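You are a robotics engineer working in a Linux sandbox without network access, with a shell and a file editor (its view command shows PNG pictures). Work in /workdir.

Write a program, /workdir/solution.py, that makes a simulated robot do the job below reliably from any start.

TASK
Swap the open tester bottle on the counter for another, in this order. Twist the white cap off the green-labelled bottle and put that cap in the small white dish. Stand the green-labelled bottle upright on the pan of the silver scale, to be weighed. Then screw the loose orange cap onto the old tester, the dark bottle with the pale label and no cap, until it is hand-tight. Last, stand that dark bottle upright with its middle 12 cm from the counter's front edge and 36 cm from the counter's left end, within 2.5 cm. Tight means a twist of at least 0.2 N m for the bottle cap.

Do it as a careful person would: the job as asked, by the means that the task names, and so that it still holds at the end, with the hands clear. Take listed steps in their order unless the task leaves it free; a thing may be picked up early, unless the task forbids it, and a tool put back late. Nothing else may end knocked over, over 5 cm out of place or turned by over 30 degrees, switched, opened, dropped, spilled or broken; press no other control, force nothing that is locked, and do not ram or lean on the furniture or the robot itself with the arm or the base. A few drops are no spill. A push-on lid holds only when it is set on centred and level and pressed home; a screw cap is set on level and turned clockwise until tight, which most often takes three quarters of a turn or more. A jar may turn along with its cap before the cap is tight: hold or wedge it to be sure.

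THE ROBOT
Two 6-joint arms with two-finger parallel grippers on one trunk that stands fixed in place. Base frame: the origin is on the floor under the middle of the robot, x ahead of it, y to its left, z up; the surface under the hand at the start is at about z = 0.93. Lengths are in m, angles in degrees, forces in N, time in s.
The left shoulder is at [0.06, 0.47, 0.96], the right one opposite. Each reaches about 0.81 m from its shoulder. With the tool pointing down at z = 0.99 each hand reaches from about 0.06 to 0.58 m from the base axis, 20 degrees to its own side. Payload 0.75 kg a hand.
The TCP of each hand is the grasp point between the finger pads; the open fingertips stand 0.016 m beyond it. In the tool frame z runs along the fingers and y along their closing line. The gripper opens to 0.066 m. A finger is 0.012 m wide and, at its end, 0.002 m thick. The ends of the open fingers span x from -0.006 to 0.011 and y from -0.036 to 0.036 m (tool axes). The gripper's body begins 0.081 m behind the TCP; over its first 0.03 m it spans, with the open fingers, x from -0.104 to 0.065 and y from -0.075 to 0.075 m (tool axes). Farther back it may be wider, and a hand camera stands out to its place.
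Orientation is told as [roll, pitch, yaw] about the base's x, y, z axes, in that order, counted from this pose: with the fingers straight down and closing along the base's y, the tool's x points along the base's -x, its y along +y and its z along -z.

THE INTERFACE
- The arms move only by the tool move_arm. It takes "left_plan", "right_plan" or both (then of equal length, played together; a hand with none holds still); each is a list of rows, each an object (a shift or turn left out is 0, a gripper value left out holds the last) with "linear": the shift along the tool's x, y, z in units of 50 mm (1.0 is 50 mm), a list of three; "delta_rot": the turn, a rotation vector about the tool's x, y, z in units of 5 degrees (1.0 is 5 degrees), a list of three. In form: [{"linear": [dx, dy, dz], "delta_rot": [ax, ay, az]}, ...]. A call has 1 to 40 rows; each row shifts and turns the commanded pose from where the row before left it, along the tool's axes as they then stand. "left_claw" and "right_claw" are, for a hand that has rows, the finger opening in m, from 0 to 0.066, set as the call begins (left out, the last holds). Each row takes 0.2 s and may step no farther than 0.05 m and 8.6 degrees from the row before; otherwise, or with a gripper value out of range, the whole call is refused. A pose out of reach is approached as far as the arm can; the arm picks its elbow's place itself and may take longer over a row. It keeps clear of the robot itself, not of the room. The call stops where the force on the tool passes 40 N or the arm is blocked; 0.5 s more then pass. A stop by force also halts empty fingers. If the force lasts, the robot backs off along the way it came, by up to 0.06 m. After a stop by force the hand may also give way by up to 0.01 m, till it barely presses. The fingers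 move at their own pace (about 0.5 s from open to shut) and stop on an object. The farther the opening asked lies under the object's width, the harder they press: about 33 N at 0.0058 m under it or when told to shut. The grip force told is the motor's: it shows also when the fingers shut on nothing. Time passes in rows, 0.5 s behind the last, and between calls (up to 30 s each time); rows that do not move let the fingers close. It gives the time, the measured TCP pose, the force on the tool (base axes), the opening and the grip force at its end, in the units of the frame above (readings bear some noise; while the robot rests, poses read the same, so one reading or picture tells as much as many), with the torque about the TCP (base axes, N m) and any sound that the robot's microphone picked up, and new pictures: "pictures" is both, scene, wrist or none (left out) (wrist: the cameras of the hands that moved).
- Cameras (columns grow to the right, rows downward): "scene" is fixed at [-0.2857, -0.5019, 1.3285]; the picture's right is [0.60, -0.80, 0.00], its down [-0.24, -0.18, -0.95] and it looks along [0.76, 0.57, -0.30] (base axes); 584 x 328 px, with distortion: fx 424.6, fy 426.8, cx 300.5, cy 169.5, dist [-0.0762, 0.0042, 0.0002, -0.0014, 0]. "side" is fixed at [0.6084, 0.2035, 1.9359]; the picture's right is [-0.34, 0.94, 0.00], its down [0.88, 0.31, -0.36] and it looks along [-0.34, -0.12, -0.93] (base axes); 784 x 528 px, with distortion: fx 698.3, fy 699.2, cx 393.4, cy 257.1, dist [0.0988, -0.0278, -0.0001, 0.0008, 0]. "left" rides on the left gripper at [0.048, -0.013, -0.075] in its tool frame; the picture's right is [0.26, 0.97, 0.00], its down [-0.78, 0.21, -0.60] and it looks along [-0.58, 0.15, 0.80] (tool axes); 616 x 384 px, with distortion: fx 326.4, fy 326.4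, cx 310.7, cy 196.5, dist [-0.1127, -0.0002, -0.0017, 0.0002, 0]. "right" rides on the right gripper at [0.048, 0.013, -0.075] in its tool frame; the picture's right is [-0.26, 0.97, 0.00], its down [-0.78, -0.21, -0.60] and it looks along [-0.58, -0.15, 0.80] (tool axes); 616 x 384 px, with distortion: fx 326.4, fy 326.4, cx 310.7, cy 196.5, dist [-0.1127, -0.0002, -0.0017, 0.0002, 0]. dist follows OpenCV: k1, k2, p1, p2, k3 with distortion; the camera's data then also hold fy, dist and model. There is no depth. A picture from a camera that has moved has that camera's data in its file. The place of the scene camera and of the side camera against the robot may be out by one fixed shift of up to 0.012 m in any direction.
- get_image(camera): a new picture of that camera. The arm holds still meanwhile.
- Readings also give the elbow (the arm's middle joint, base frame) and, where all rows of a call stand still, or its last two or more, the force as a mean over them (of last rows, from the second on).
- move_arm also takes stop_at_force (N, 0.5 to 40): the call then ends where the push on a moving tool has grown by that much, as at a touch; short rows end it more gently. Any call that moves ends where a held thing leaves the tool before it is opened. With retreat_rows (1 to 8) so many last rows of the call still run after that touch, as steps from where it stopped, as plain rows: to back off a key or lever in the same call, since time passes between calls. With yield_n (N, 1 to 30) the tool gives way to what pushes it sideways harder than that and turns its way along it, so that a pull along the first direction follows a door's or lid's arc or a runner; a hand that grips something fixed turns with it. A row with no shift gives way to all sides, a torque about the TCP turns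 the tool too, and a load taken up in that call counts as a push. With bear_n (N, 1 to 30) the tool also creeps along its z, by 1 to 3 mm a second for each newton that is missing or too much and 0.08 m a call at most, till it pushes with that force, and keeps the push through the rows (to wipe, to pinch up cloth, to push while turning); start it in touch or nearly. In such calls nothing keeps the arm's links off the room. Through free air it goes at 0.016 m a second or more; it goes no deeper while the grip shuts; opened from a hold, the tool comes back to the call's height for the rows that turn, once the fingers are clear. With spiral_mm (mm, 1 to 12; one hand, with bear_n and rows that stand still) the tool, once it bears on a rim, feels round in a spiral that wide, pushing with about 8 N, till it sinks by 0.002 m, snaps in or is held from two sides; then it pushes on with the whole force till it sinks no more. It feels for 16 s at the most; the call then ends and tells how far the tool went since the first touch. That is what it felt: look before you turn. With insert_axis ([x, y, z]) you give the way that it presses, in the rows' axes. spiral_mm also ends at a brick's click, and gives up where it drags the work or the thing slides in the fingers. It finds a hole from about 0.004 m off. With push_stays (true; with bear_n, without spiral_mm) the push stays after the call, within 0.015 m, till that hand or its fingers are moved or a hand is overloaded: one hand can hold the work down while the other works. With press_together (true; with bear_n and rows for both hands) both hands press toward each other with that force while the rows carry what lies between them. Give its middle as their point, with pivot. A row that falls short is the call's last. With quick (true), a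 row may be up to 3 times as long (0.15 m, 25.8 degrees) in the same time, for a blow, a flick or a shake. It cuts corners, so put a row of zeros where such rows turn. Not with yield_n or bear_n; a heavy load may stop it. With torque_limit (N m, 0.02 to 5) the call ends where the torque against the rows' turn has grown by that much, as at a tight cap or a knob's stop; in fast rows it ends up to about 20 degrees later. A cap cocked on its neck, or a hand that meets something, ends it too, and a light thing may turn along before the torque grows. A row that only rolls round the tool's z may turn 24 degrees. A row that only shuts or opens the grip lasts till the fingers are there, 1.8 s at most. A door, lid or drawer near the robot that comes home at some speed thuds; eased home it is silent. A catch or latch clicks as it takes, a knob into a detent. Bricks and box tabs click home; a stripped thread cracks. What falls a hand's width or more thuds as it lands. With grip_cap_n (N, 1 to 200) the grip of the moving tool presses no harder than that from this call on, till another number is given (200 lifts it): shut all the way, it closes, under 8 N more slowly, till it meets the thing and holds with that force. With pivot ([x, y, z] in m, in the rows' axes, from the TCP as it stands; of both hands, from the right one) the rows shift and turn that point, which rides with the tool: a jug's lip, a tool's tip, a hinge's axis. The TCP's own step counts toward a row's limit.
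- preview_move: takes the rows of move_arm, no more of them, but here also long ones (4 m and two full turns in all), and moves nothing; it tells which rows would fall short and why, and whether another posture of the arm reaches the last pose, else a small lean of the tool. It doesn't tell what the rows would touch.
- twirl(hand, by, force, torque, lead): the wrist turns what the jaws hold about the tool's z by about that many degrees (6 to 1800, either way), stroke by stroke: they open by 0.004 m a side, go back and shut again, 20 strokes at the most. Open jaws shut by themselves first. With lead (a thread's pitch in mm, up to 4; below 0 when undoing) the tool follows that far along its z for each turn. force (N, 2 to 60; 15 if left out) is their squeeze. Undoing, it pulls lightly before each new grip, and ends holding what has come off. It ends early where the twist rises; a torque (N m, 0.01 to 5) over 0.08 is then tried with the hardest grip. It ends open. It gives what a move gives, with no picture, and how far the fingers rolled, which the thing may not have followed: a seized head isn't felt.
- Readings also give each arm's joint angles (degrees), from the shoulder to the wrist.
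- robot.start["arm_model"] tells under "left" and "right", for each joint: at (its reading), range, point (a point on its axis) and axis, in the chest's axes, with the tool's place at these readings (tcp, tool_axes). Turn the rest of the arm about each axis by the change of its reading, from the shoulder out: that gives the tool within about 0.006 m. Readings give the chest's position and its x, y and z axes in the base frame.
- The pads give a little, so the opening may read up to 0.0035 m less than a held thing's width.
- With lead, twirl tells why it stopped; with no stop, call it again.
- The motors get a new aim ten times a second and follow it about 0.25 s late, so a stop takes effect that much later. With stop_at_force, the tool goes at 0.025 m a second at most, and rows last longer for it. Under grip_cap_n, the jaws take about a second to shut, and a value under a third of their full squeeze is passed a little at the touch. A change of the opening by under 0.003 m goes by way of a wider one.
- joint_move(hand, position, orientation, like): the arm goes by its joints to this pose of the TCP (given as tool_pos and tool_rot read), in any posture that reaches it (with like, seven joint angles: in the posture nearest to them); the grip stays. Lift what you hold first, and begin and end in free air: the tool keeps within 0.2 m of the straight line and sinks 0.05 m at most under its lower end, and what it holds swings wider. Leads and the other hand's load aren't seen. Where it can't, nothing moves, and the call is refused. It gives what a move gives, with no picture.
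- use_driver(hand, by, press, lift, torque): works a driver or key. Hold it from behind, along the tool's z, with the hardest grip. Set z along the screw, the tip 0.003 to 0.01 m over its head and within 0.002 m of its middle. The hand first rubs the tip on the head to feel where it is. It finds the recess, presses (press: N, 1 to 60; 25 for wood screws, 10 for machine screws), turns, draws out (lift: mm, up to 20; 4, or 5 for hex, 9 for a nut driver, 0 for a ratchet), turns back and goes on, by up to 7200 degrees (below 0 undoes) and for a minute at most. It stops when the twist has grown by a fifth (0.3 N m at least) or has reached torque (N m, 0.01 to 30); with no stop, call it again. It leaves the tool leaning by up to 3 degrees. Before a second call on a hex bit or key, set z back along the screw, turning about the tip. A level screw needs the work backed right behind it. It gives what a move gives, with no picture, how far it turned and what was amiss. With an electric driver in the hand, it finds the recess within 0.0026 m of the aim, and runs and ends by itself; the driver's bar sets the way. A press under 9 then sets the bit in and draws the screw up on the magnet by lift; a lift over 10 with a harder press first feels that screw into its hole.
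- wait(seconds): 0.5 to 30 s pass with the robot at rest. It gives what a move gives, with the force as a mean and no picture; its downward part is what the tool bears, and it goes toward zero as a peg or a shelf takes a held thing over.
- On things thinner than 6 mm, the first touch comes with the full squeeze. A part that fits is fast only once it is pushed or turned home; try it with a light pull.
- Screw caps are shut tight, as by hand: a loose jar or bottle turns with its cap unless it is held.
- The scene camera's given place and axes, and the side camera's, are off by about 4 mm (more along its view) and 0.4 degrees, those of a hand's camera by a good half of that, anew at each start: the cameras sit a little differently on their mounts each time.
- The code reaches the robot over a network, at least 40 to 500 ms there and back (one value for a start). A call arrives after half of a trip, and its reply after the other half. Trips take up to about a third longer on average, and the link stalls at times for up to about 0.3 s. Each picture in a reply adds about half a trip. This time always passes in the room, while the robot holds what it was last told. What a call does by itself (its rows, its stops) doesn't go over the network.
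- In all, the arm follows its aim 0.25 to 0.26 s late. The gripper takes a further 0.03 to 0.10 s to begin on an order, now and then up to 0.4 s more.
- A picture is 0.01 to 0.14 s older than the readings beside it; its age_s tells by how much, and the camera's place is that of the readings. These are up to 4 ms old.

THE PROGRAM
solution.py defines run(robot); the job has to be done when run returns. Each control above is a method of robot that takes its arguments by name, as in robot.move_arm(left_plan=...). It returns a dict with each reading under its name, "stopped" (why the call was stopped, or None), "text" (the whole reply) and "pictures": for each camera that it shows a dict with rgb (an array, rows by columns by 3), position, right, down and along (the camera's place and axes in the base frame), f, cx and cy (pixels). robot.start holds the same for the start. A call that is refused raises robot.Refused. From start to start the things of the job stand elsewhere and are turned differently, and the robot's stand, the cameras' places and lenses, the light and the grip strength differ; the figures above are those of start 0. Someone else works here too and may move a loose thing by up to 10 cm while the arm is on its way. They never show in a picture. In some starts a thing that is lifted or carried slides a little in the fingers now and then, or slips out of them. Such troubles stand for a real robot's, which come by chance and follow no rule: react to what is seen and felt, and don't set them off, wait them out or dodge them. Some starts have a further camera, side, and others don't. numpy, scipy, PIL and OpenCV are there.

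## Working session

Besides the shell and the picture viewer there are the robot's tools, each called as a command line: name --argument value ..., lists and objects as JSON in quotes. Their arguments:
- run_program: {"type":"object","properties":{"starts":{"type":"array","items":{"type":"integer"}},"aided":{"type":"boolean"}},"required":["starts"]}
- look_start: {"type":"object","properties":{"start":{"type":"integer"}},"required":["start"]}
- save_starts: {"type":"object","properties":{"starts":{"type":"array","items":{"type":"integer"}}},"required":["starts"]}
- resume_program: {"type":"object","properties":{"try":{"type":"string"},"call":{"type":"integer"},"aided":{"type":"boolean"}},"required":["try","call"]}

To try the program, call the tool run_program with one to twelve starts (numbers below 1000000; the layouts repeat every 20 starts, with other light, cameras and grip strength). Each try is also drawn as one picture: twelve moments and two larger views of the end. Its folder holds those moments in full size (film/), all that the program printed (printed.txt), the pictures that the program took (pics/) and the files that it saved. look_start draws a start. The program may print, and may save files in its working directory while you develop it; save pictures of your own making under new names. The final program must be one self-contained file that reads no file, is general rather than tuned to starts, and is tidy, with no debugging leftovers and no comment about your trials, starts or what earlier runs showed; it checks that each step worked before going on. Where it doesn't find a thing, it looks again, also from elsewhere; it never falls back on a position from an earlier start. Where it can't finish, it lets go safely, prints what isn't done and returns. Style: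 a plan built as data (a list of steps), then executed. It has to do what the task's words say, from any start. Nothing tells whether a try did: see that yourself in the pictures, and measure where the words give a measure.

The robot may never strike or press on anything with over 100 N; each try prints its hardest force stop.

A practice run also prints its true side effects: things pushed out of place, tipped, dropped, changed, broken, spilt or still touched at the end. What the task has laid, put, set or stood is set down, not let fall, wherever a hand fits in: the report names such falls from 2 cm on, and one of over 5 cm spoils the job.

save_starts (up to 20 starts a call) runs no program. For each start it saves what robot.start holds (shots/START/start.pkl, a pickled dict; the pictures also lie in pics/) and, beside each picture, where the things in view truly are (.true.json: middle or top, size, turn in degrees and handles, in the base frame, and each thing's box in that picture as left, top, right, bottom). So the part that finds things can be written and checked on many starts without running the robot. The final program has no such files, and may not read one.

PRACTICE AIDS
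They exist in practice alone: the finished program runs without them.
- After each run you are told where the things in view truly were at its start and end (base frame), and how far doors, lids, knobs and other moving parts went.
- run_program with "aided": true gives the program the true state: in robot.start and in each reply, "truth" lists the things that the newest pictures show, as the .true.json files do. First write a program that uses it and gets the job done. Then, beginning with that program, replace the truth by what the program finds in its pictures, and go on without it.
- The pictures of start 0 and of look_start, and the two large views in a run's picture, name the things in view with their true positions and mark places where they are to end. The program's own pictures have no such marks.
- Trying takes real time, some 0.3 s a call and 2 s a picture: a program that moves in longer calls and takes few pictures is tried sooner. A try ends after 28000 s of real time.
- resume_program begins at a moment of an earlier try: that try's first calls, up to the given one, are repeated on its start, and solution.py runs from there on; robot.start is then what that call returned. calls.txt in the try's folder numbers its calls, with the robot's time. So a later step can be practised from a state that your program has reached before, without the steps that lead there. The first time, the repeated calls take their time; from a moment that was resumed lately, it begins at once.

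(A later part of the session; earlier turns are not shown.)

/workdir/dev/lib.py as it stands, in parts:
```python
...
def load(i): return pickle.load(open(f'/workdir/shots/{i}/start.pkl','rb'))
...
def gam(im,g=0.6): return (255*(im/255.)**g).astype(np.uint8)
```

run_program --starts '[0,5]' --aided true

```text
start 0: the program ran to its end; ended at 68 s after 36 calls; force stops 0; side effects: none; picture: runs/003_start0/film.png
truly, at the start (base frame, m): spirulina bottle middle [0.45, -0.06, 0.974], turned -90.0 degrees; bottle cap middle [0.45, -0.06, 1.013], turned -90.0 degrees; sample dish middle [0.396, -0.262, 0.947], turned 54.0 degrees; scale pan top [0.498, 0.12, 0.948], turned -90.0 degrees; lutein bottle middle [0.56, -0.1, 0.979], turned -90.0 degrees; stocking counter top [0.61, -0.501, 0.93], turned -90.0 degrees; scale tare button middle [0.394, 0.065, 0.949], slid to -0.0 (shut 0.0, open 0.002); bottle cap middle [0.57, -0.21, 0.936], turned -90.0 degrees; bottle cap middle [0.545, -0.45, 1.036], turned -30.0 degrees; collagen bottle middle [0.545, -0.45, 0.987], turned -30.0 degrees; bottle cap middle [0.675, -0.18, 1.008], turned 66.0 degrees; scale middle [0.48, 0.12, 0.939], turned -90.0 degrees; bottle cap middle [0.67, -0.33, 1.008], turned -80.0 degrees; sample bottle middle [0.675, -0.18, 0.971], turned 66.0 degrees; sample bottle middle [0.67, -0.33, 0.971], turned -80.0 degrees
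truly, at the end (base frame, m): spirulina bottle middle [0.45, -0.06, 0.974], turned -90.0 degrees; bottle cap middle [0.45, -0.06, 1.013], turned -90.0 degrees; sample dish middle [0.396, -0.262, 0.947], turned 54.0 degrees; scale pan top [0.498, 0.12, 0.948], turned -90.0 degrees; lutein bottle middle [0.56, -0.1, 0.979], turned -90.0 degrees; bottle cap middle [0.57, -0.21, 0.936], turned -90.0 degrees; scale tare button middle [0.394, 0.065, 0.949], slid to -0.0 (shut 0.0, open 0.002); scale middle [0.48, 0.12, 0.939], turned -90.0 degrees; bottle cap middle [0.675, -0.18, 1.008], turned 66.0 degrees; sample bottle middle [0.675, -0.18, 0.971], turned 66.0 degrees; bottle cap middle [0.67, -0.33, 1.008], turned -80.0 degrees; sample bottle middle [0.67, -0.33, 0.971], turned -80.0 degrees; collagen bottle middle [0.545, -0.45, 0.987], turned -30.0 degrees; printer power switch middle [0.712, -0.074, 0.992], turned to 12.0 degrees (shut -12.0, open 12.0); print button middle [0.74, -0.03, 1.016], slid to -0.0 (shut 0.0, open 0.003); cards drawer middle [0.469, -0.04, 0.729], slid to 0.0 (shut 0.0, open 0.4)
truly, parts that move: scale tare button slides from 0 (shut) to 2 (open) mm: -0 at the start, -0 to -0 on the way, -0 at the end; printer power switch turns from -12 (shut) to 12 (open) degrees: 12 at the start, 12 to 12 on the way, 12 at the end; cards drawer slides from 0 (shut) to 400 (open) mm: 0 at the start, 0 to 0 on the way, 0 at the end; print button slides from 0 (shut) to 3 (open) mm: -0 at the start, -0 to -0 on the way, -0 at the end
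8.4] M [0.13, -0.29, 0.01] [41.1, -10.7, 0.0, 124.0, 8.8, -1.8, -7.3] 0.0657
left t 42.5 aim [0.36 0.2  1.15] err mm [-0.2  1.6 -1. ] deg [0.6 0.  0.3] None F [-15.0, 14.4, -16.8] M [-0.11, -0.22, 0.06] [42.1, 12.8, 0.0, 55.8, -0.4, 111.8, 0.2] 0.066
left t 44.3 aim [0.36 0.1  1.15] err mm [-0.8  1.6 -1.9] deg [0.9 0.1 0.1] None F [-15.2, 20.3, -16.3] M [0.18, 0.3, -0.02] [51.1, 23.5, 0.0, 40.0, -0.6, 107.3, 0.1] 0.066
left t 46.3 aim [0.36 0.1  1.15] err mm [ 0.2 -0.3 -2.4] deg [ 0.9 -0.   0.2] None F [-16.2, 20.2, -20.0] M [-0.16, -0.23, 0.1] [51.3, 24.0, 0.0, 39.2, -0.7, 107.4, -29.9] 0.066
left t 49.1 aim [0.36 0.1  1.15] err mm [ 1.4 -1.8 -2.8] deg [ 0.6 -0.3 -0.1] None F [-2.0, 2.5, 0.7] M [-0.03, -0.12, -0.03] [51.2, 24.1, 0.0, 39.3, -0.6, 106.9, 29.8] 0.066
left t 51.3 aim [0.4  0.   1.12] err mm [1.2 0.6 2.2] deg [ 0.4 -0.4  0.3] None F [3.1, -4.3, 8.5] M [0.32, 0.13, 0.09] [54.2, 29.4, 0.0, 40.5, -0.7, 80.3, 0.1] 0.066
left t 52.9 aim [0.38 0.   1.1 ] err mm [  4.   -3.4 -19.6] deg [2.3 0.7 0.1] None F [12.8, -18.2, 4.6] M [0.23, 0.27, 0.0] [55.8, 13.3, 0.0, 81.2, -1.0, 37.9, 0.4] 0.066
left t 54.5 aim [0.38 0.02 1.08] err mm [  2.2  -4.  -17.4] deg [ 1.9  0.9 -0.2] None F [10.4, -15.0, 0.1] M [0.32, 0.17, -0.02] [54.6, 6.6, 0.0, 105.5, -1.6, 0.0, 1.1] 0.066
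left t 55.9 aim [0.38 0.02 1.04] err mm [ 0.7 -1.4  2.7] deg [ 0.3 -0.4 -0.1] None F [1.1, -3.7, 8.6] M [0.27, 0.25, 0.05] [54.6, 8.5, 0.0, 112.3, 0.0, -15.8, -0.6] 0.066
left t 57.5 aim [0.38 0.02 1.04] err mm [ 1.3 -1.   1.4] deg [ 0.3 -0.3  0.1] None F [1.7, -0.6, 5.5] M [0.11, 0.09, -0.02] [54.6, 8.6, 0.0, 112.4, 1.0, -15.8, -21.4] 0.066
left t 59.8 aim [0.38 0.02 1.04] err mm [ 0.4 -0.1 -1.6] deg [ 0.8 -0.2 -0. ] None F [-4.6, 3.5, 1.6] M [-0.19, -0.07, 0.04] [54.6, 8.6, 0.0, 112.7, 0.4, -15.8, 18.9] 0.066
left t 61.3 aim [0.38 0.02 1.04] err mm [ 0.8  0.1 -1.7] deg [0.5 0.2 0.3] None F [-1.8, 2.3, 4.5] M [0.18, 0.26, 0.05] [54.6, 8.6, 0.0, 112.7, 0.8, -15.8, -0.8] 0.066
left t 63.4 aim [ 0.33 -0.1   1.04] err mm [ 2.   2.7 -7.3] deg [1.  0.2 0.3] None F [-7.7, 17.0, -1.8] M [-0.26, -0.2, -0.02] [64.5, 21.7, 0.0, 93.8, 1.2, -9.4, -1.5] 0.066
left t 65.2 aim [ 0.33 -0.1   1.1 ] err mm [ 1.6  1.1 -6.9] deg [ 0.9 -0.2  0.2] None F [-9.9, 21.8, -8.9] M [-0.32, 0.0, -0.02] [64.6, 24.7, 0.0, 62.3, -0.8, 43.8, 0.2] 0.066
left t 68.3 aim [0.36 0.2  1.15] err mm [  2.3  -3.9 -13.3] deg [1.6 1.4 0.1] None F [-3.5, 2.5, -11.0] M [-0.29, -0.16, -0.01] [42.3, 14.5, 0.0, 55.8, -0.3, 111.8, 0.2] 0.066

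start 5: the program ran to its end; ended at 84 s after 36 calls; force stops 0; side effects: none; picture: runs/003_start5/film.png
truly, at the start (base frame, m): spirulina bottle middle [0.45, -0.11, 0.974], turned -90.0 degrees; bottle cap middle [0.45, -0.11, 1.013], turned -90.0 degrees; sample dish middle [0.397, -0.266, 0.947], turned -6.0 degrees; scale pan top [0.498, 0.07, 0.948], turned -90.0 degrees; lutein bottle middle [0.542, -0.151, 0.979], turned -19.0 degrees; stocking counter top [0.61, -0.552, 0.93], turned -90.0 degrees; scale tare button middle [0.394, 0.015, 0.949], slid to -0.0 (shut 0.0, open 0.002); bottle cap middle [0.57, -0.26, 0.936], turned -90.0 degrees; scale middle [0.48, 0.07, 0.939], turned -90.0 degrees; bottle cap middle [0.545, -0.5, 1.036], turned -30.0 degrees; bottle cap middle [0.675, -0.23, 1.008], turned 66.0 degrees; collagen bottle middle [0.545, -0.5, 0.987], turned -30.0 degrees; sample bottle middle [0.675, -0.23, 0.971], turned 66.0 degrees; bottle cap middle [0.67, -0.38, 1.008], turned -80.0 degrees
truly, at the end (base frame, m): spirulina bottle middle [0.45, -0.11, 0.974], turned -90.0 degrees; bottle cap middle [0.45, -0.11, 1.013], turned -90.0 degrees; sample dish middle [0.397, -0.266, 0.947], turned -6.0 degrees; scale pan top [0.498, 0.07, 0.948], turned -90.0 degrees; lutein bottle middle [0.542, -0.151, 0.979], turned -19.0 degrees; stocking counter top [0.61, -0.552, 0.93], turned -90.0 degrees; scale middle [0.48, 0.07, 0.939], turned -90.0 degrees; scale tare button middle [0.394, 0.015, 0.949], slid to -0.0 (shut 0.0, open 0.002); bottle cap middle [0.545, -0.5, 1.036], turned -30.0 degrees; collagen bottle middle [0.545, -0.5, 0.987], turned -30.0 degrees; bottle cap middle [0.56, -0.63, 1.016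], turned -15.0 degrees; bottle cap middle [0.57, -0.26, 0.936], turned -90.0 degrees; bottle cap middle [0.64, -0.54, 1.008], turned 40.0 degrees; calcium bottle middle [0.56, -0.63, 0.976], turned -15.0 degrees; bottle cap middle [0.67, -0.38, 1.008], turned -80.0 degrees; vitamin bottle middle [0.64, -0.54, 0.971], turned 40.0 degrees
truly, parts that move: scale tare button slides from 0 (shut) to 2 (open) mm: -0 at the start, -0 to -0 on the way, -0 at the end; printer power switch turns from -12 (shut) to 12 (open) degrees: 12 at the start, 12 to 12 on the way, 12 at the end; print button slides from 0 (shut) to 3 (open) mm: -0 at the start, -0 to -0 on the way, -0 at the end; cards drawer slides from 0 (shut) to 400 (open) mm: 0 at the start, 0 to 0 on the way, 0 at the end
0.35, 0.01] [15.6, -17.5, 0.0, 86.9, 0.8, 110.5, -0.9] 0.066
left t 53.3 aim [0.36 0.2  1.15] err mm [ 0.   0.7 -0.2] deg [ 0.2 -0.1  0.5] None F [-12.7, 12.4, -13.5] M [-0.37, -0.29, 0.02] [42.0, 12.8, 0.0, 55.6, -0.2, 111.7, 0.4] 0.0659
left t 55.5 aim [0.36 0.1  1.15] err mm [-0.1  2.2 -2.2] deg [0.9 0.3 0.4] None F [-12.0, 15.1, -12.2] M [0.35, 0.31, 0.0] [51.0, 23.5, 0.0, 40.0, -0.4, 107.4, 0.2] 0.0659
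left t 57.8 aim [0.36 0.1  1.15] err mm [ 0.8  0.5 -1.8] deg [0.5 0.  0.5] None F [-13.6, 17.9, -16.2] M [-0.32, -0.29, 0.04] [51.0, 23.7, 0.0, 39.7, -0.4, 107.0, -29.7] 0.0659
left t 61.0 aim [0.36 0.1  1.15] err mm [ 0.8 -0.5 -1.6] deg [ 0.7 -0.2 -0.2] None F [5.6, -5.1, 9.5] M [0.32, 0.37, -0.12] [51.2, 23.9, 0.0, 39.2, -0.6, 107.2, 29.7] 0.0659
left t 63.6 aim [0.4  0.   1.12] err mm [ 0.9  2.  -2.5] deg [1.  0.1 0.7] None F [-9.5, 14.2, -5.8] M [0.47, 0.2, 0.06] [54.3, 29.4, 0.0, 41.1, -0.9, 80.4, 0.6] 0.0659
left t 65.6 aim [0.38 0.   1.1 ] err mm [  3.9  -2.7 -20.6] deg [2.4 0.8 0.2] None F [12.0, -15.6, 4.8] M [0.37, 0.33, 0.01] [55.8, 13.3, 0.0, 81.4, -1.1, 37.8, 0.5] 0.0659
left t 67.6 aim [0.38 0.02 1.08] err mm [  1.3  -3.8 -17.9] deg [ 2.1  1.  -0.3] None F [9.3, -13.5, -0.1] M [0.38, 0.34, 0.04] [54.7, 6.6, 0.0, 105.6, -3.5, 0.1, 3.0] 0.0659
left t 69.3 aim [0.38 0.02 1.04] err mm [-1.8 -0.9  1.8] deg [ 0.4 -0.3 -0.2] None F [0.9, -0.7, 7.5] M [0.4, 0.29, -0.04] [54.9, 8.2, 0.0, 112.7, 0.9, -15.7, -1.4] 0.0659
left t 71.3 aim [0.38 0.02 1.04] err mm [-0.7 -0.2  0.6] deg [ 0.4 -0.5 -0.1] None F [-2.9, 0.9, 3.0] M [-0.3, -0.17, 0.08] [54.7, 8.4, 0.0, 112.8, 0.8, -16.1, -21.4] 0.0659
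left t 73.9 aim [0.38 0.02 1.04] err mm [-0.6  0.2 -0.3] deg [ 0.5 -0.2 -0.2] None F [-1.2, -0.8, 5.8] M [0.33, 0.3, 0.02] [54.6, 8.4, 0.0, 112.9, -0.3, -15.9, 19.8] 0.0659
left t 75.8 aim [0.38 0.02 1.04] err mm [-0.4  0.4 -0.6] deg [ 0.4 -0.  -0.1] None F [-1.1, 1.8, 3.8] M [0.23, 0.17, 0.03] [54.6, 8.4, 0.0, 112.9, -0.1, -16.0, -0.2] 0.0659
left t 78.2 aim [ 0.33 -0.1   1.04] err mm [ 0.5  2.9 -4.5] deg [ 0.7 -0.3  0.1] None F [-7.1, 14.6, -1.0] M [-0.4, -0.16, 0.03] [64.6, 21.4, 0.0, 94.1, 1.0, -9.9, -1.5] 0.0659
left t 80.4 aim [ 0.33 -0.1   1.1 ] err mm [ 1.6  0.8 -4.4] deg [ 0.6 -0.3  0.5] None F [-7.8, 19.1, -7.4] M [-0.34, -0.3, 0.03] [64.7, 24.6, 0.0, 62.1, -1.1, 43.8, 0.7] 0.0659
left t 84.0 aim [0.36 0.2  1.15] err mm [  2.2  -5.1 -13.1] deg [1.4 1.1 0.1] None F [0.8, -1.4, -6.3] M [-0.34, -0.25, 0.03] [42.4, 14.4, 0.0, 55.9, -0.3, 111.4, 0.4] 0.0659
```

```bash
cd /workdir; ls runs/003_start0 runs/003_start0/* | head -40; head -50 runs/003_start0/printed.txt | cut -c1-260; head -8 runs/003_start0/calls.txt | cut -c1-200
```

```text
runs/003_start0/calls.txt
runs/003_start0/film.png
runs/003_start0/log.pkl
runs/003_start0/printed.txt
runs/003_start0/solution.py

runs/003_start0:
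calls.txt
film
film.png
log.pkl
pics
printed.txt
solution.py

runs/003_start0/film:
00_0s.png
01_6s.png
02_12s.png
03_17s.png
04_25s.png
05_31s.png
06_39s.png
07_46s.png
08_53s.png
09_60s.png
10_65s.png
11_68s.png

runs/003_start0/pics:
000_left.json
000_left.png
000_right.json
000_right.png
000_scene.json
000_scene.png
000_side.json
000_side.png
004_right.json
004_right.png
right t 1.2 aim [ 0.2986 -0.1909  1.171 ] err mm [0. 0. 0.] deg [ 0.  -0.1 -0. ] None F [-0.8, -2.5, -1.7] M [0.12, 0.02, 0.1] [49.5, 6.6, 0.0, 59.9, -0.1, 114.0, 49.4] 0.0657
right t 2.4 aim [ 0.2986 -0.1909  1.171 ] err mm [0.  0.1 0. ] deg [ 0.  -0.1 -0. ] None F [-1.0, -1.4, -1.6] M [0.11, 0.02, 0.07] [49.5, 6.6, 0.0, 59.9, -0.1, 114.0, 49.4] 0.0657
right t 3.5 aim [ 0.2986 -0.1909  1.171 ] err mm [-0.1  0.1  0. ] deg [ 0.  -0.1 -0. ] None F [-0.9, -2.0, -1.5] M [0.11, 0.04, 0.07] [49.6, 6.6, 0.0, 59.9, -0.1, 114.0, 49.4] 0.0657
t: 3.5
left_tool_pos: [0.3001, 0.4704, 1.1672]
left_tool_rot: [0.1, 0.5, 0.1]
left_ft_force: [-0.6, 0.9, 0.5]
left_mean force: [0.07, 0.11, 0.49]
left_moment: [0.02, 0.02, 0.0]
left_gripper_width: 0.066
left_gripper_force: 0.0
left_joint angles: [0.0, -18.7, 0.0, 88.5, -0.1, 110.7, 0.1]
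left_elbow: [0.019, 0.4684, 1.264]
right_tool_pos: [0.2985, -0.1908, 1.171]
right_tool_rot: [-0.4, 0.2, 0.1]
right_ft_force: [-0.9, -2.0, -1.5]
right_mean force: [-0.56, -1.54, -1.08]
right_moment: [0.11, 0.04, 0.07]
right_gripper_width: 0.0657
right_gripper_force: 0.1
right_joint angles: [49.6, 6.6, 0.0, 59.9, -0.1, 114.0, 49.4]
right_elbow: [0.122, -0.3998, 1.2524]
right joints allow a turn about the tool's z of: [120.0, -220.0]
chest position: [-0.0001, 0.0, 0.96]
chest axes: [[1.0, 0.0, 0.0], [0.0, 1.0, 0.0], [0.0, 0.0, 1.0]]
right t 5.9 aim [ 0.33 -0.2   1.15] err mm [-2.1 -2.3  5.5] deg [ 0.6 -0.6 -0.2] None F [0.3, 0.5, 6.3] M [-0.29, 0.26, -0.04] [45.0, 6.8, 0.0, 62.9, 0.0, 109.5, 0.1] 0.0657
right t 7.3 aim [ 0.36 -0.2   1.12] err mm [ 1.2  1.3 -7.7] deg [-0.8  1.  -0.1] None F [13.4, 12.2, 8.0] M [-0.38, 0.23, -0.03] [42.0, 4.0, 0.0, 75.5, 0.1, 91.8, 0.1] 0.0657
right t 9.3 aim [ 0.36 -0.2   1.12] err mm [ 1.5  1.  -7.5] deg [-0.6  0.9  0.3] None F [5.9, 5.7, 2.6] M [-0.21, 0.03, 0.02] [41.8, 3.9, 0.0, 75.5, 0.3, 91.7, 29.5] 0.0657
right t 12.1 aim [ 0.36 -0.2   1.12] err mm [ 2.   0.9 -6.8] deg [-0.5  0.9 -0.4] None F [5.8, 5.5, 1.4] M [-0.05, -0.08, -0.09] [41.8, 3.9, 0.0, 75.5, 0.2, 91.6, -29.9] 0.0657
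right t 14.1 aim [ 0.36 -0.2   1.12] err mm [ 2.1  1.4 -6.6] deg [-0.5  0.7  0.3] None F [9.6, 8.8, 5.9] M [-0.26, 0.24, 0.02] [41.9, 3.8, 0.0, 75.6, 0.2, 91.4, -0.5] 0.0657
right t 15.7 aim [ 0.42 -0.15  1.12] err mm [-1.6 -1.8  0.7] deg [0.  0.3 0. ] None F [-5.7, -4.4, -2.2] M [-0.24, 0.33, 0.01] [41.5, 11.7, 0.0, 65.4, 0.2, 83.1, -0.2] 0.0657
right t 17.5 aim [ 0.42 -0.25  1.08] err mm [0.2 1.3 4.5] deg [ 0.7 -0.6 -0. ] None F [0.1, 0.5, 4.5] M [0.13, -0.23, -0.02] [31.5, 12.5, 0.0, 69.1, 0.3, 97.6, 0.1] 0.0657
right t 20.3 aim [ 0.42 -0.25  1.08] err mm [-0.6  0.5  2.5] deg [ 0.4 -0.2  0.3] None F [-6.7, -3.7, -2.1] M [0.11, -0.16, 0.07] [31.4, 12.5, 0.0, 69.4, 0.3, 97.6, 59.7] 0.0657
right t 24.9 aim [ 0.42 -0.25  1.08] err mm [ 0.3 -1.2  1.7] deg [ 0.3 -0.2 -0.2] None F [-6.3, -3.7, -2.8] M [0.19, -0.13, -0.02] [31.2, 12.5, 0.0, 69.5, 0.2, 97.6, -60.0] 0.0657
right t 27.7 aim [ 0.42 -0.25  1.08] err mm [ 0.  -1.1  1.5] deg [ 0.2 -0.2  0.5] None F [3.5, 2.8, 5.5] M [-0.2, 0.32, 0.05] [31.2, 12.6, 0.0, 69.5, 0.1, 97.7, -0.6] 0.0657
right t 29.7 aim [ 0.35 -0.12  1.08] err mm [-1.  -2.5  1.7] deg [ 0.1  0.  -0.2] None F [-5.1, -6.2, -2.4] M [-0.2, 0.29, 0.02] [50.2, 19.8, 0.0, 58.8, 0.1, 101.3, 0.0] 0.0657
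right t 31.3 aim [ 0.35 -0.12  1.  ] err mm [ 0.4  0.3 -2. ] deg [-0.2  0.3 -0.2] None F [7.3, 8.3, 4.1] M [-0.26, 0.32, -0.01] [50.3, 19.7, 0.0, 75.0, 0.1, 85.6, 0.0] 0.0657
right t 32.9 aim [ 0.35 -0.12  1.08] err mm [-1.5 -1.9 -0.9] deg [ 0.1  0.1 -0.1] None F [-9.7, -13.1, -10.0] M [0.37, -0.18, 0.04] [50.3, 19.8, 0.0, 59.3, 0.1, 100.9, 0.0] 0.0657
right t 35.3 aim [ 0.35 -0.25  1.12] err mm [ 1.5  0.6 -6.4] deg [-0.5  0.9 -0.2] None F [8.1, 8.7, 6.2] M [-0.33, 0.29, -0.03] [37.1, -22.5, 0.0, 110.8, 0.0, 52.7, 0.1] 0.0657
right t 36.9 aim [ 0.38 -0.22  1.08] err mm [-1.5 -0.7  5.4] deg [ 0.6 -0.3 -0.2] None F [-1.4, -0.2, 7.4] M [-0.32, 0.29, 0.02] [38.1, -22.5, 0.0, 127.3, -0.2, 14.6, 0.5] 0.0657
right t 38.5 aim [ 0.42 -0.15  1.08] err mm [-4.  -0.9  0.4] deg [-0.   0.1 -0. ] None F [-8.4, -9.1, 0.8] M [-0.32, 0.28, 0.08] [42.1, -8.2, 0.0, 124.4, 2.3, -11.1, -2.2] 0.0657
right t 39.3 aim [ 0.3  -0.4   1.17] err mm [110.2 234.6 -95.6] deg [ 33.7 -60.2  20.3] None F [1.7, 2.3, -8.4] M [0.13, -0.29, 0.01] [41.1, -10.7, 0.0, 124.0, 8.8, -1.8, -7.3] 0.0657
left t 42.5 aim [0.36 0.2  1.15] err mm [-0.2  1.6 -1. ] deg [0.6 0.  0.3] None F [-15.0, 14.4, -16.8] M [-0.11, -0.22, 0.06] [42.1, 12.8, 0.0, 55.8, -0.4, 111.8, 0.2] 0.066
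left t 44.3 aim [0.36 0.1  1.15] err mm [-0.8  1.6 -1.9] deg [0.9 0.1 0.1] None F [-15.2, 20.3, -16.3] M [0.18, 0.3, -0.02] [51.1, 23.5, 0.0, 40.0, -0.6, 107.3, 0.1] 0.066
left t 46.3 aim [0.36 0.1  1.15] err mm [ 0.2 -0.3 -2.4] deg [ 0.9 -0.   0.2] None F [-16.2, 20.2, -20.0] M [-0.16, -0.23, 0.1] [51.3, 24.0, 0.0, 39.2, -0.7, 107.4, -29.9] 0.066
left t 49.1 aim [0.36 0.1  1.15] err mm [ 1.4 -1.8 -2.8] deg [ 0.6 -0.3 -0.1] None F [-2.0, 2.5, 0.7] M [-0.03, -0.12, -0.03] [51.2, 24.1, 0.0, 39.3, -0.6, 106.9, 29.8] 0.066
left t 51.3 aim [0.4  0.   1.12] err mm [1.2 0.6 2.2] deg [ 0.4 -0.4  0.3] None F [3.1, -4.3, 8.5] M [0.32, 0.13, 0.09] [54.2, 29.4, 0.0, 40.5, -0.7, 80.3, 0.1] 0.066
left t 52.9 aim [0.38 0.   1.1 ] err mm [  4.   -3.4 -19.6] deg [2.3 0.7 0.1] None F [12.8, -18.2, 4.6] M [0.23, 0.27, 0.0] [55.8, 13.3, 0.0, 81.2, -1.0, 37.9, 0.4] 0.066
left t 54.5 aim [0.38 0.02 1.08] err mm [  2.2  -4.  -17.4] deg [ 1.9  0.9 -0.2] None F [10.4, -15.0, 0.1] M [0.32, 0.17, -0.02] [54.6, 6.6, 0.0, 105.5, -1.6, 0.0, 1.1] 0.066
left t 55.9 aim [0.38 0.02 1.04] err mm [ 0.7 -1.4  2.7] deg [ 0.3 -0.4 -0.1] None F [1.1, -3.7, 8.6] M [0.27, 0.25, 0.05] [54.6, 8.5, 0.0, 112.3, 0.0, -15.8, -0.6] 0.066
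1 1.2 s move_arm
2 2.4 s move_arm
3 3.5 s move_arm
4 5.9 s move_arm
5 7.3 s move_arm
6 9.3 s move_arm
7 12.1 s move_arm
8 14.1 s move_arm
```

```bash
cd /workdir; cat >> dev/lib.py <<'EOF'
def loadlog(d): return pickle.load(open(f'/workdir/runs/{d}/log.pkl','rb'))
def sheet(ims,name,cols=4,w=480,labels=None):
    out=[]
    for i,im in enumerate(ims):
        im=cv2.resize(np.ascontiguousarray(im[:,:,::-1]),(w,int(w*im.shape[0]/im.shape[1])),interpolation=cv2.INTER_AREA if w<im.shape[1] else cv2.INTER_CUBIC)
        cv2.putText(im,str(labels[i] if labels else i),(5,18),0,0.55,(0,255,255),2); out.append(im)
    h=max(i.shape[0] for i in out)
    out=[cv2.copyMakeBorder(i,0,h-i.shape[0],0,0,0) for i in out]
    while len(out)%cols: out.append(out[0]*0)
    cv2.imwrite(f'/workdir/v/{name}.png',np.vstack([np.hstack(out[j:j+cols]) for j in range(0,len(out),cols)]))
EOF
python3 -c "
import sys;sys.path.insert(0,'dev')
from lib import *
L=loadlog('003_start0')
ims=[];lab=[]
for i,(n,a,r) in enumerate(L):
    if i in (4,5,9,10,14,15,17,18,19,24,27,28,29,30,31,34):
      for c,p in r['pictures'].items():
        ims.append(p['rgb']);lab.append(f'{i} {c}')
sheet(ims,'a',4,480,lab)
print(L[20][2]['text'][-400:])
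print(L[21][2].keys())
"
```

```text
1.1, -10.7, 0.0, 124.0, 8.8, -1.8, -7.3]
right_elbow: [0.0662, -0.4667, 1.2659]
right hand out of reach, approached as far as the arm can: row 1 (row 1: the arm can't take that pose from this posture; short by 0.003 m and 1.0 degrees)
right joints allow a turn about the tool's z of: [250.0, -220.0]
chest position: [-0.0001, 0.0, 0.96]
chest axes: [[1.0, 0.0, 0.0], [0.0, 1.0, 0.0], [0.0, 0.0, 1.0]]
dict_keys(['stopped', 'text', 'taken', 'truth', 'pictures'])
```

View /workdir/v/a.png

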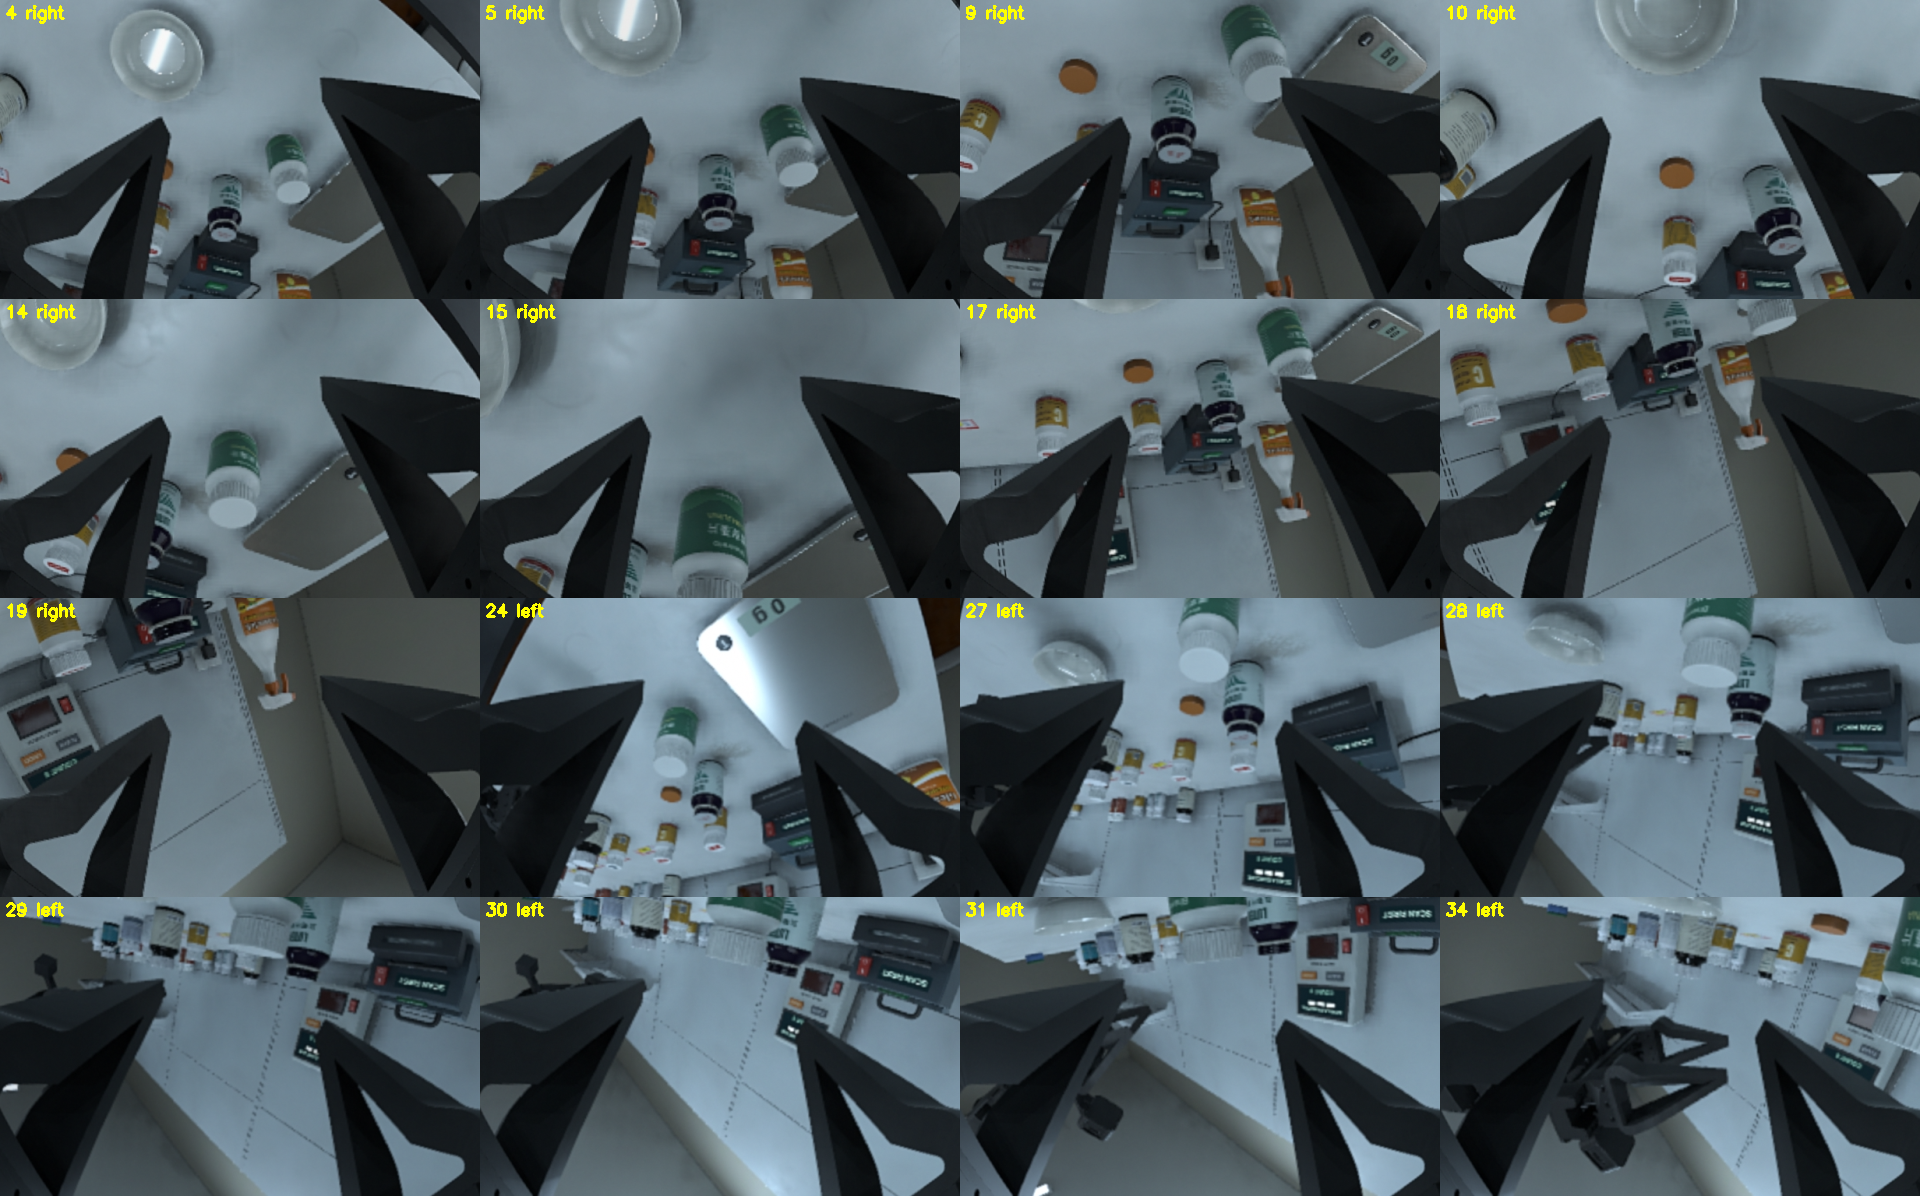

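```bash
cd /workdir; python3 -c "
import sys;sys.path.insert(0,'dev')
from lib import *
L=loadlog('003_start0')
for i in (9,27):
  r=L[i][2]; print([ (t['name'],t.get('box'),[k for k in t if k not in('name','centre','size','yaw','tilt','foot_top_z','box')]) for t in r['truth']])
print([ (t['name'],t.get('box')) for t in L[0][2]['truth']][:6])
print(L[9][2]['pictures']['right'].keys())
"; ls runs/003_start0/pics | head -20; cat runs/003_start0/pics/009_right.json
```

```text
[('spirulina bottle', None, []), ('bottle cap', None, []), ('sample dish', None, []), ('scale pan', None, ['top']), ('lutein bottle', None, []), ('stocking counter', None, ['top']), ('bottle cap', None, []), ('scale tare button', None, ['handles', 'moves', 'axis', 'now', 'shut_open']), ('bottle cap', None, []), ('sample bottle', None, []), ('bottle cap', None, []), ('scale', None, []), ('printer power switch', None, ['moves', 'axis', 'pivot', 'now', 'shut_open']), ('bottle cap', None, []), ('sample bottle', None, []), ('collagen bottle', None, [])]
[('spirulina bottle', None, []), ('bottle cap', None, []), ('sample dish', None, []), ('scale pan', None, ['top']), ('lutein bottle', None, []), ('stocking counter', None, ['top']), ('scale tare button', None, ['handles', 'moves', 'axis', 'now', 'shut_open']), ('bottle cap', None, []), ('scale', None, []), ('bottle cap', None, []), ('sample bottle', None, []), ('bottle cap', None, []), ('bottle cap', None, []), ('sample bottle', None, []), ('printer power switch', None, ['moves', 'axis', 'pivot', 'now', 'shut_open']), ('collagen bottle', None, [])]
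[('spirulina bottle', None), ('bottle cap', None), ('sample dish', None), ('scale pan', None), ('lutein bottle', None), ('stocking counter', None)]
dict_keys(['position', 'right', 'down', 'along', 'f', 'cx', 'cy', 'fy', 'dist', 'model', 'age_s', 'rgb'])
000_left.json
000_left.png
000_right.json
000_right.png
000_scene.json
000_scene.png
000_side.json
000_side.png
004_right.json
004_right.png
006_right.json
006_right.png
007_right.json
007_right.png
008_right.json
008_right.png
010_right.json
010_right.png
011_right.json
011_right.pngcat: runs/003_start0/pics/009_right.json: No such file or directory
```

```bash
cd /workdir; python3 -c "
import sys;sys.path.insert(0,'dev')
from lib import *
L=loadlog('003_start0');M=loadlog('003_start5')
def cr(L,i,c,x,y,w=200,h=200): return gam(L[i][2]['pictures'][c]['rgb'][y:y+h,x:x+w],0.65)[::-1,::-1]
sheet([cr(L,9,'right',200,50),cr(L,14,'right',200,130),cr(L,15,'right',200,184),cr(L,27,'left',260,0),cr(L,28,'left',270,0),cr(L,17,'right',260,0)],'a',3,640)
"
```

```text
(no output)
```

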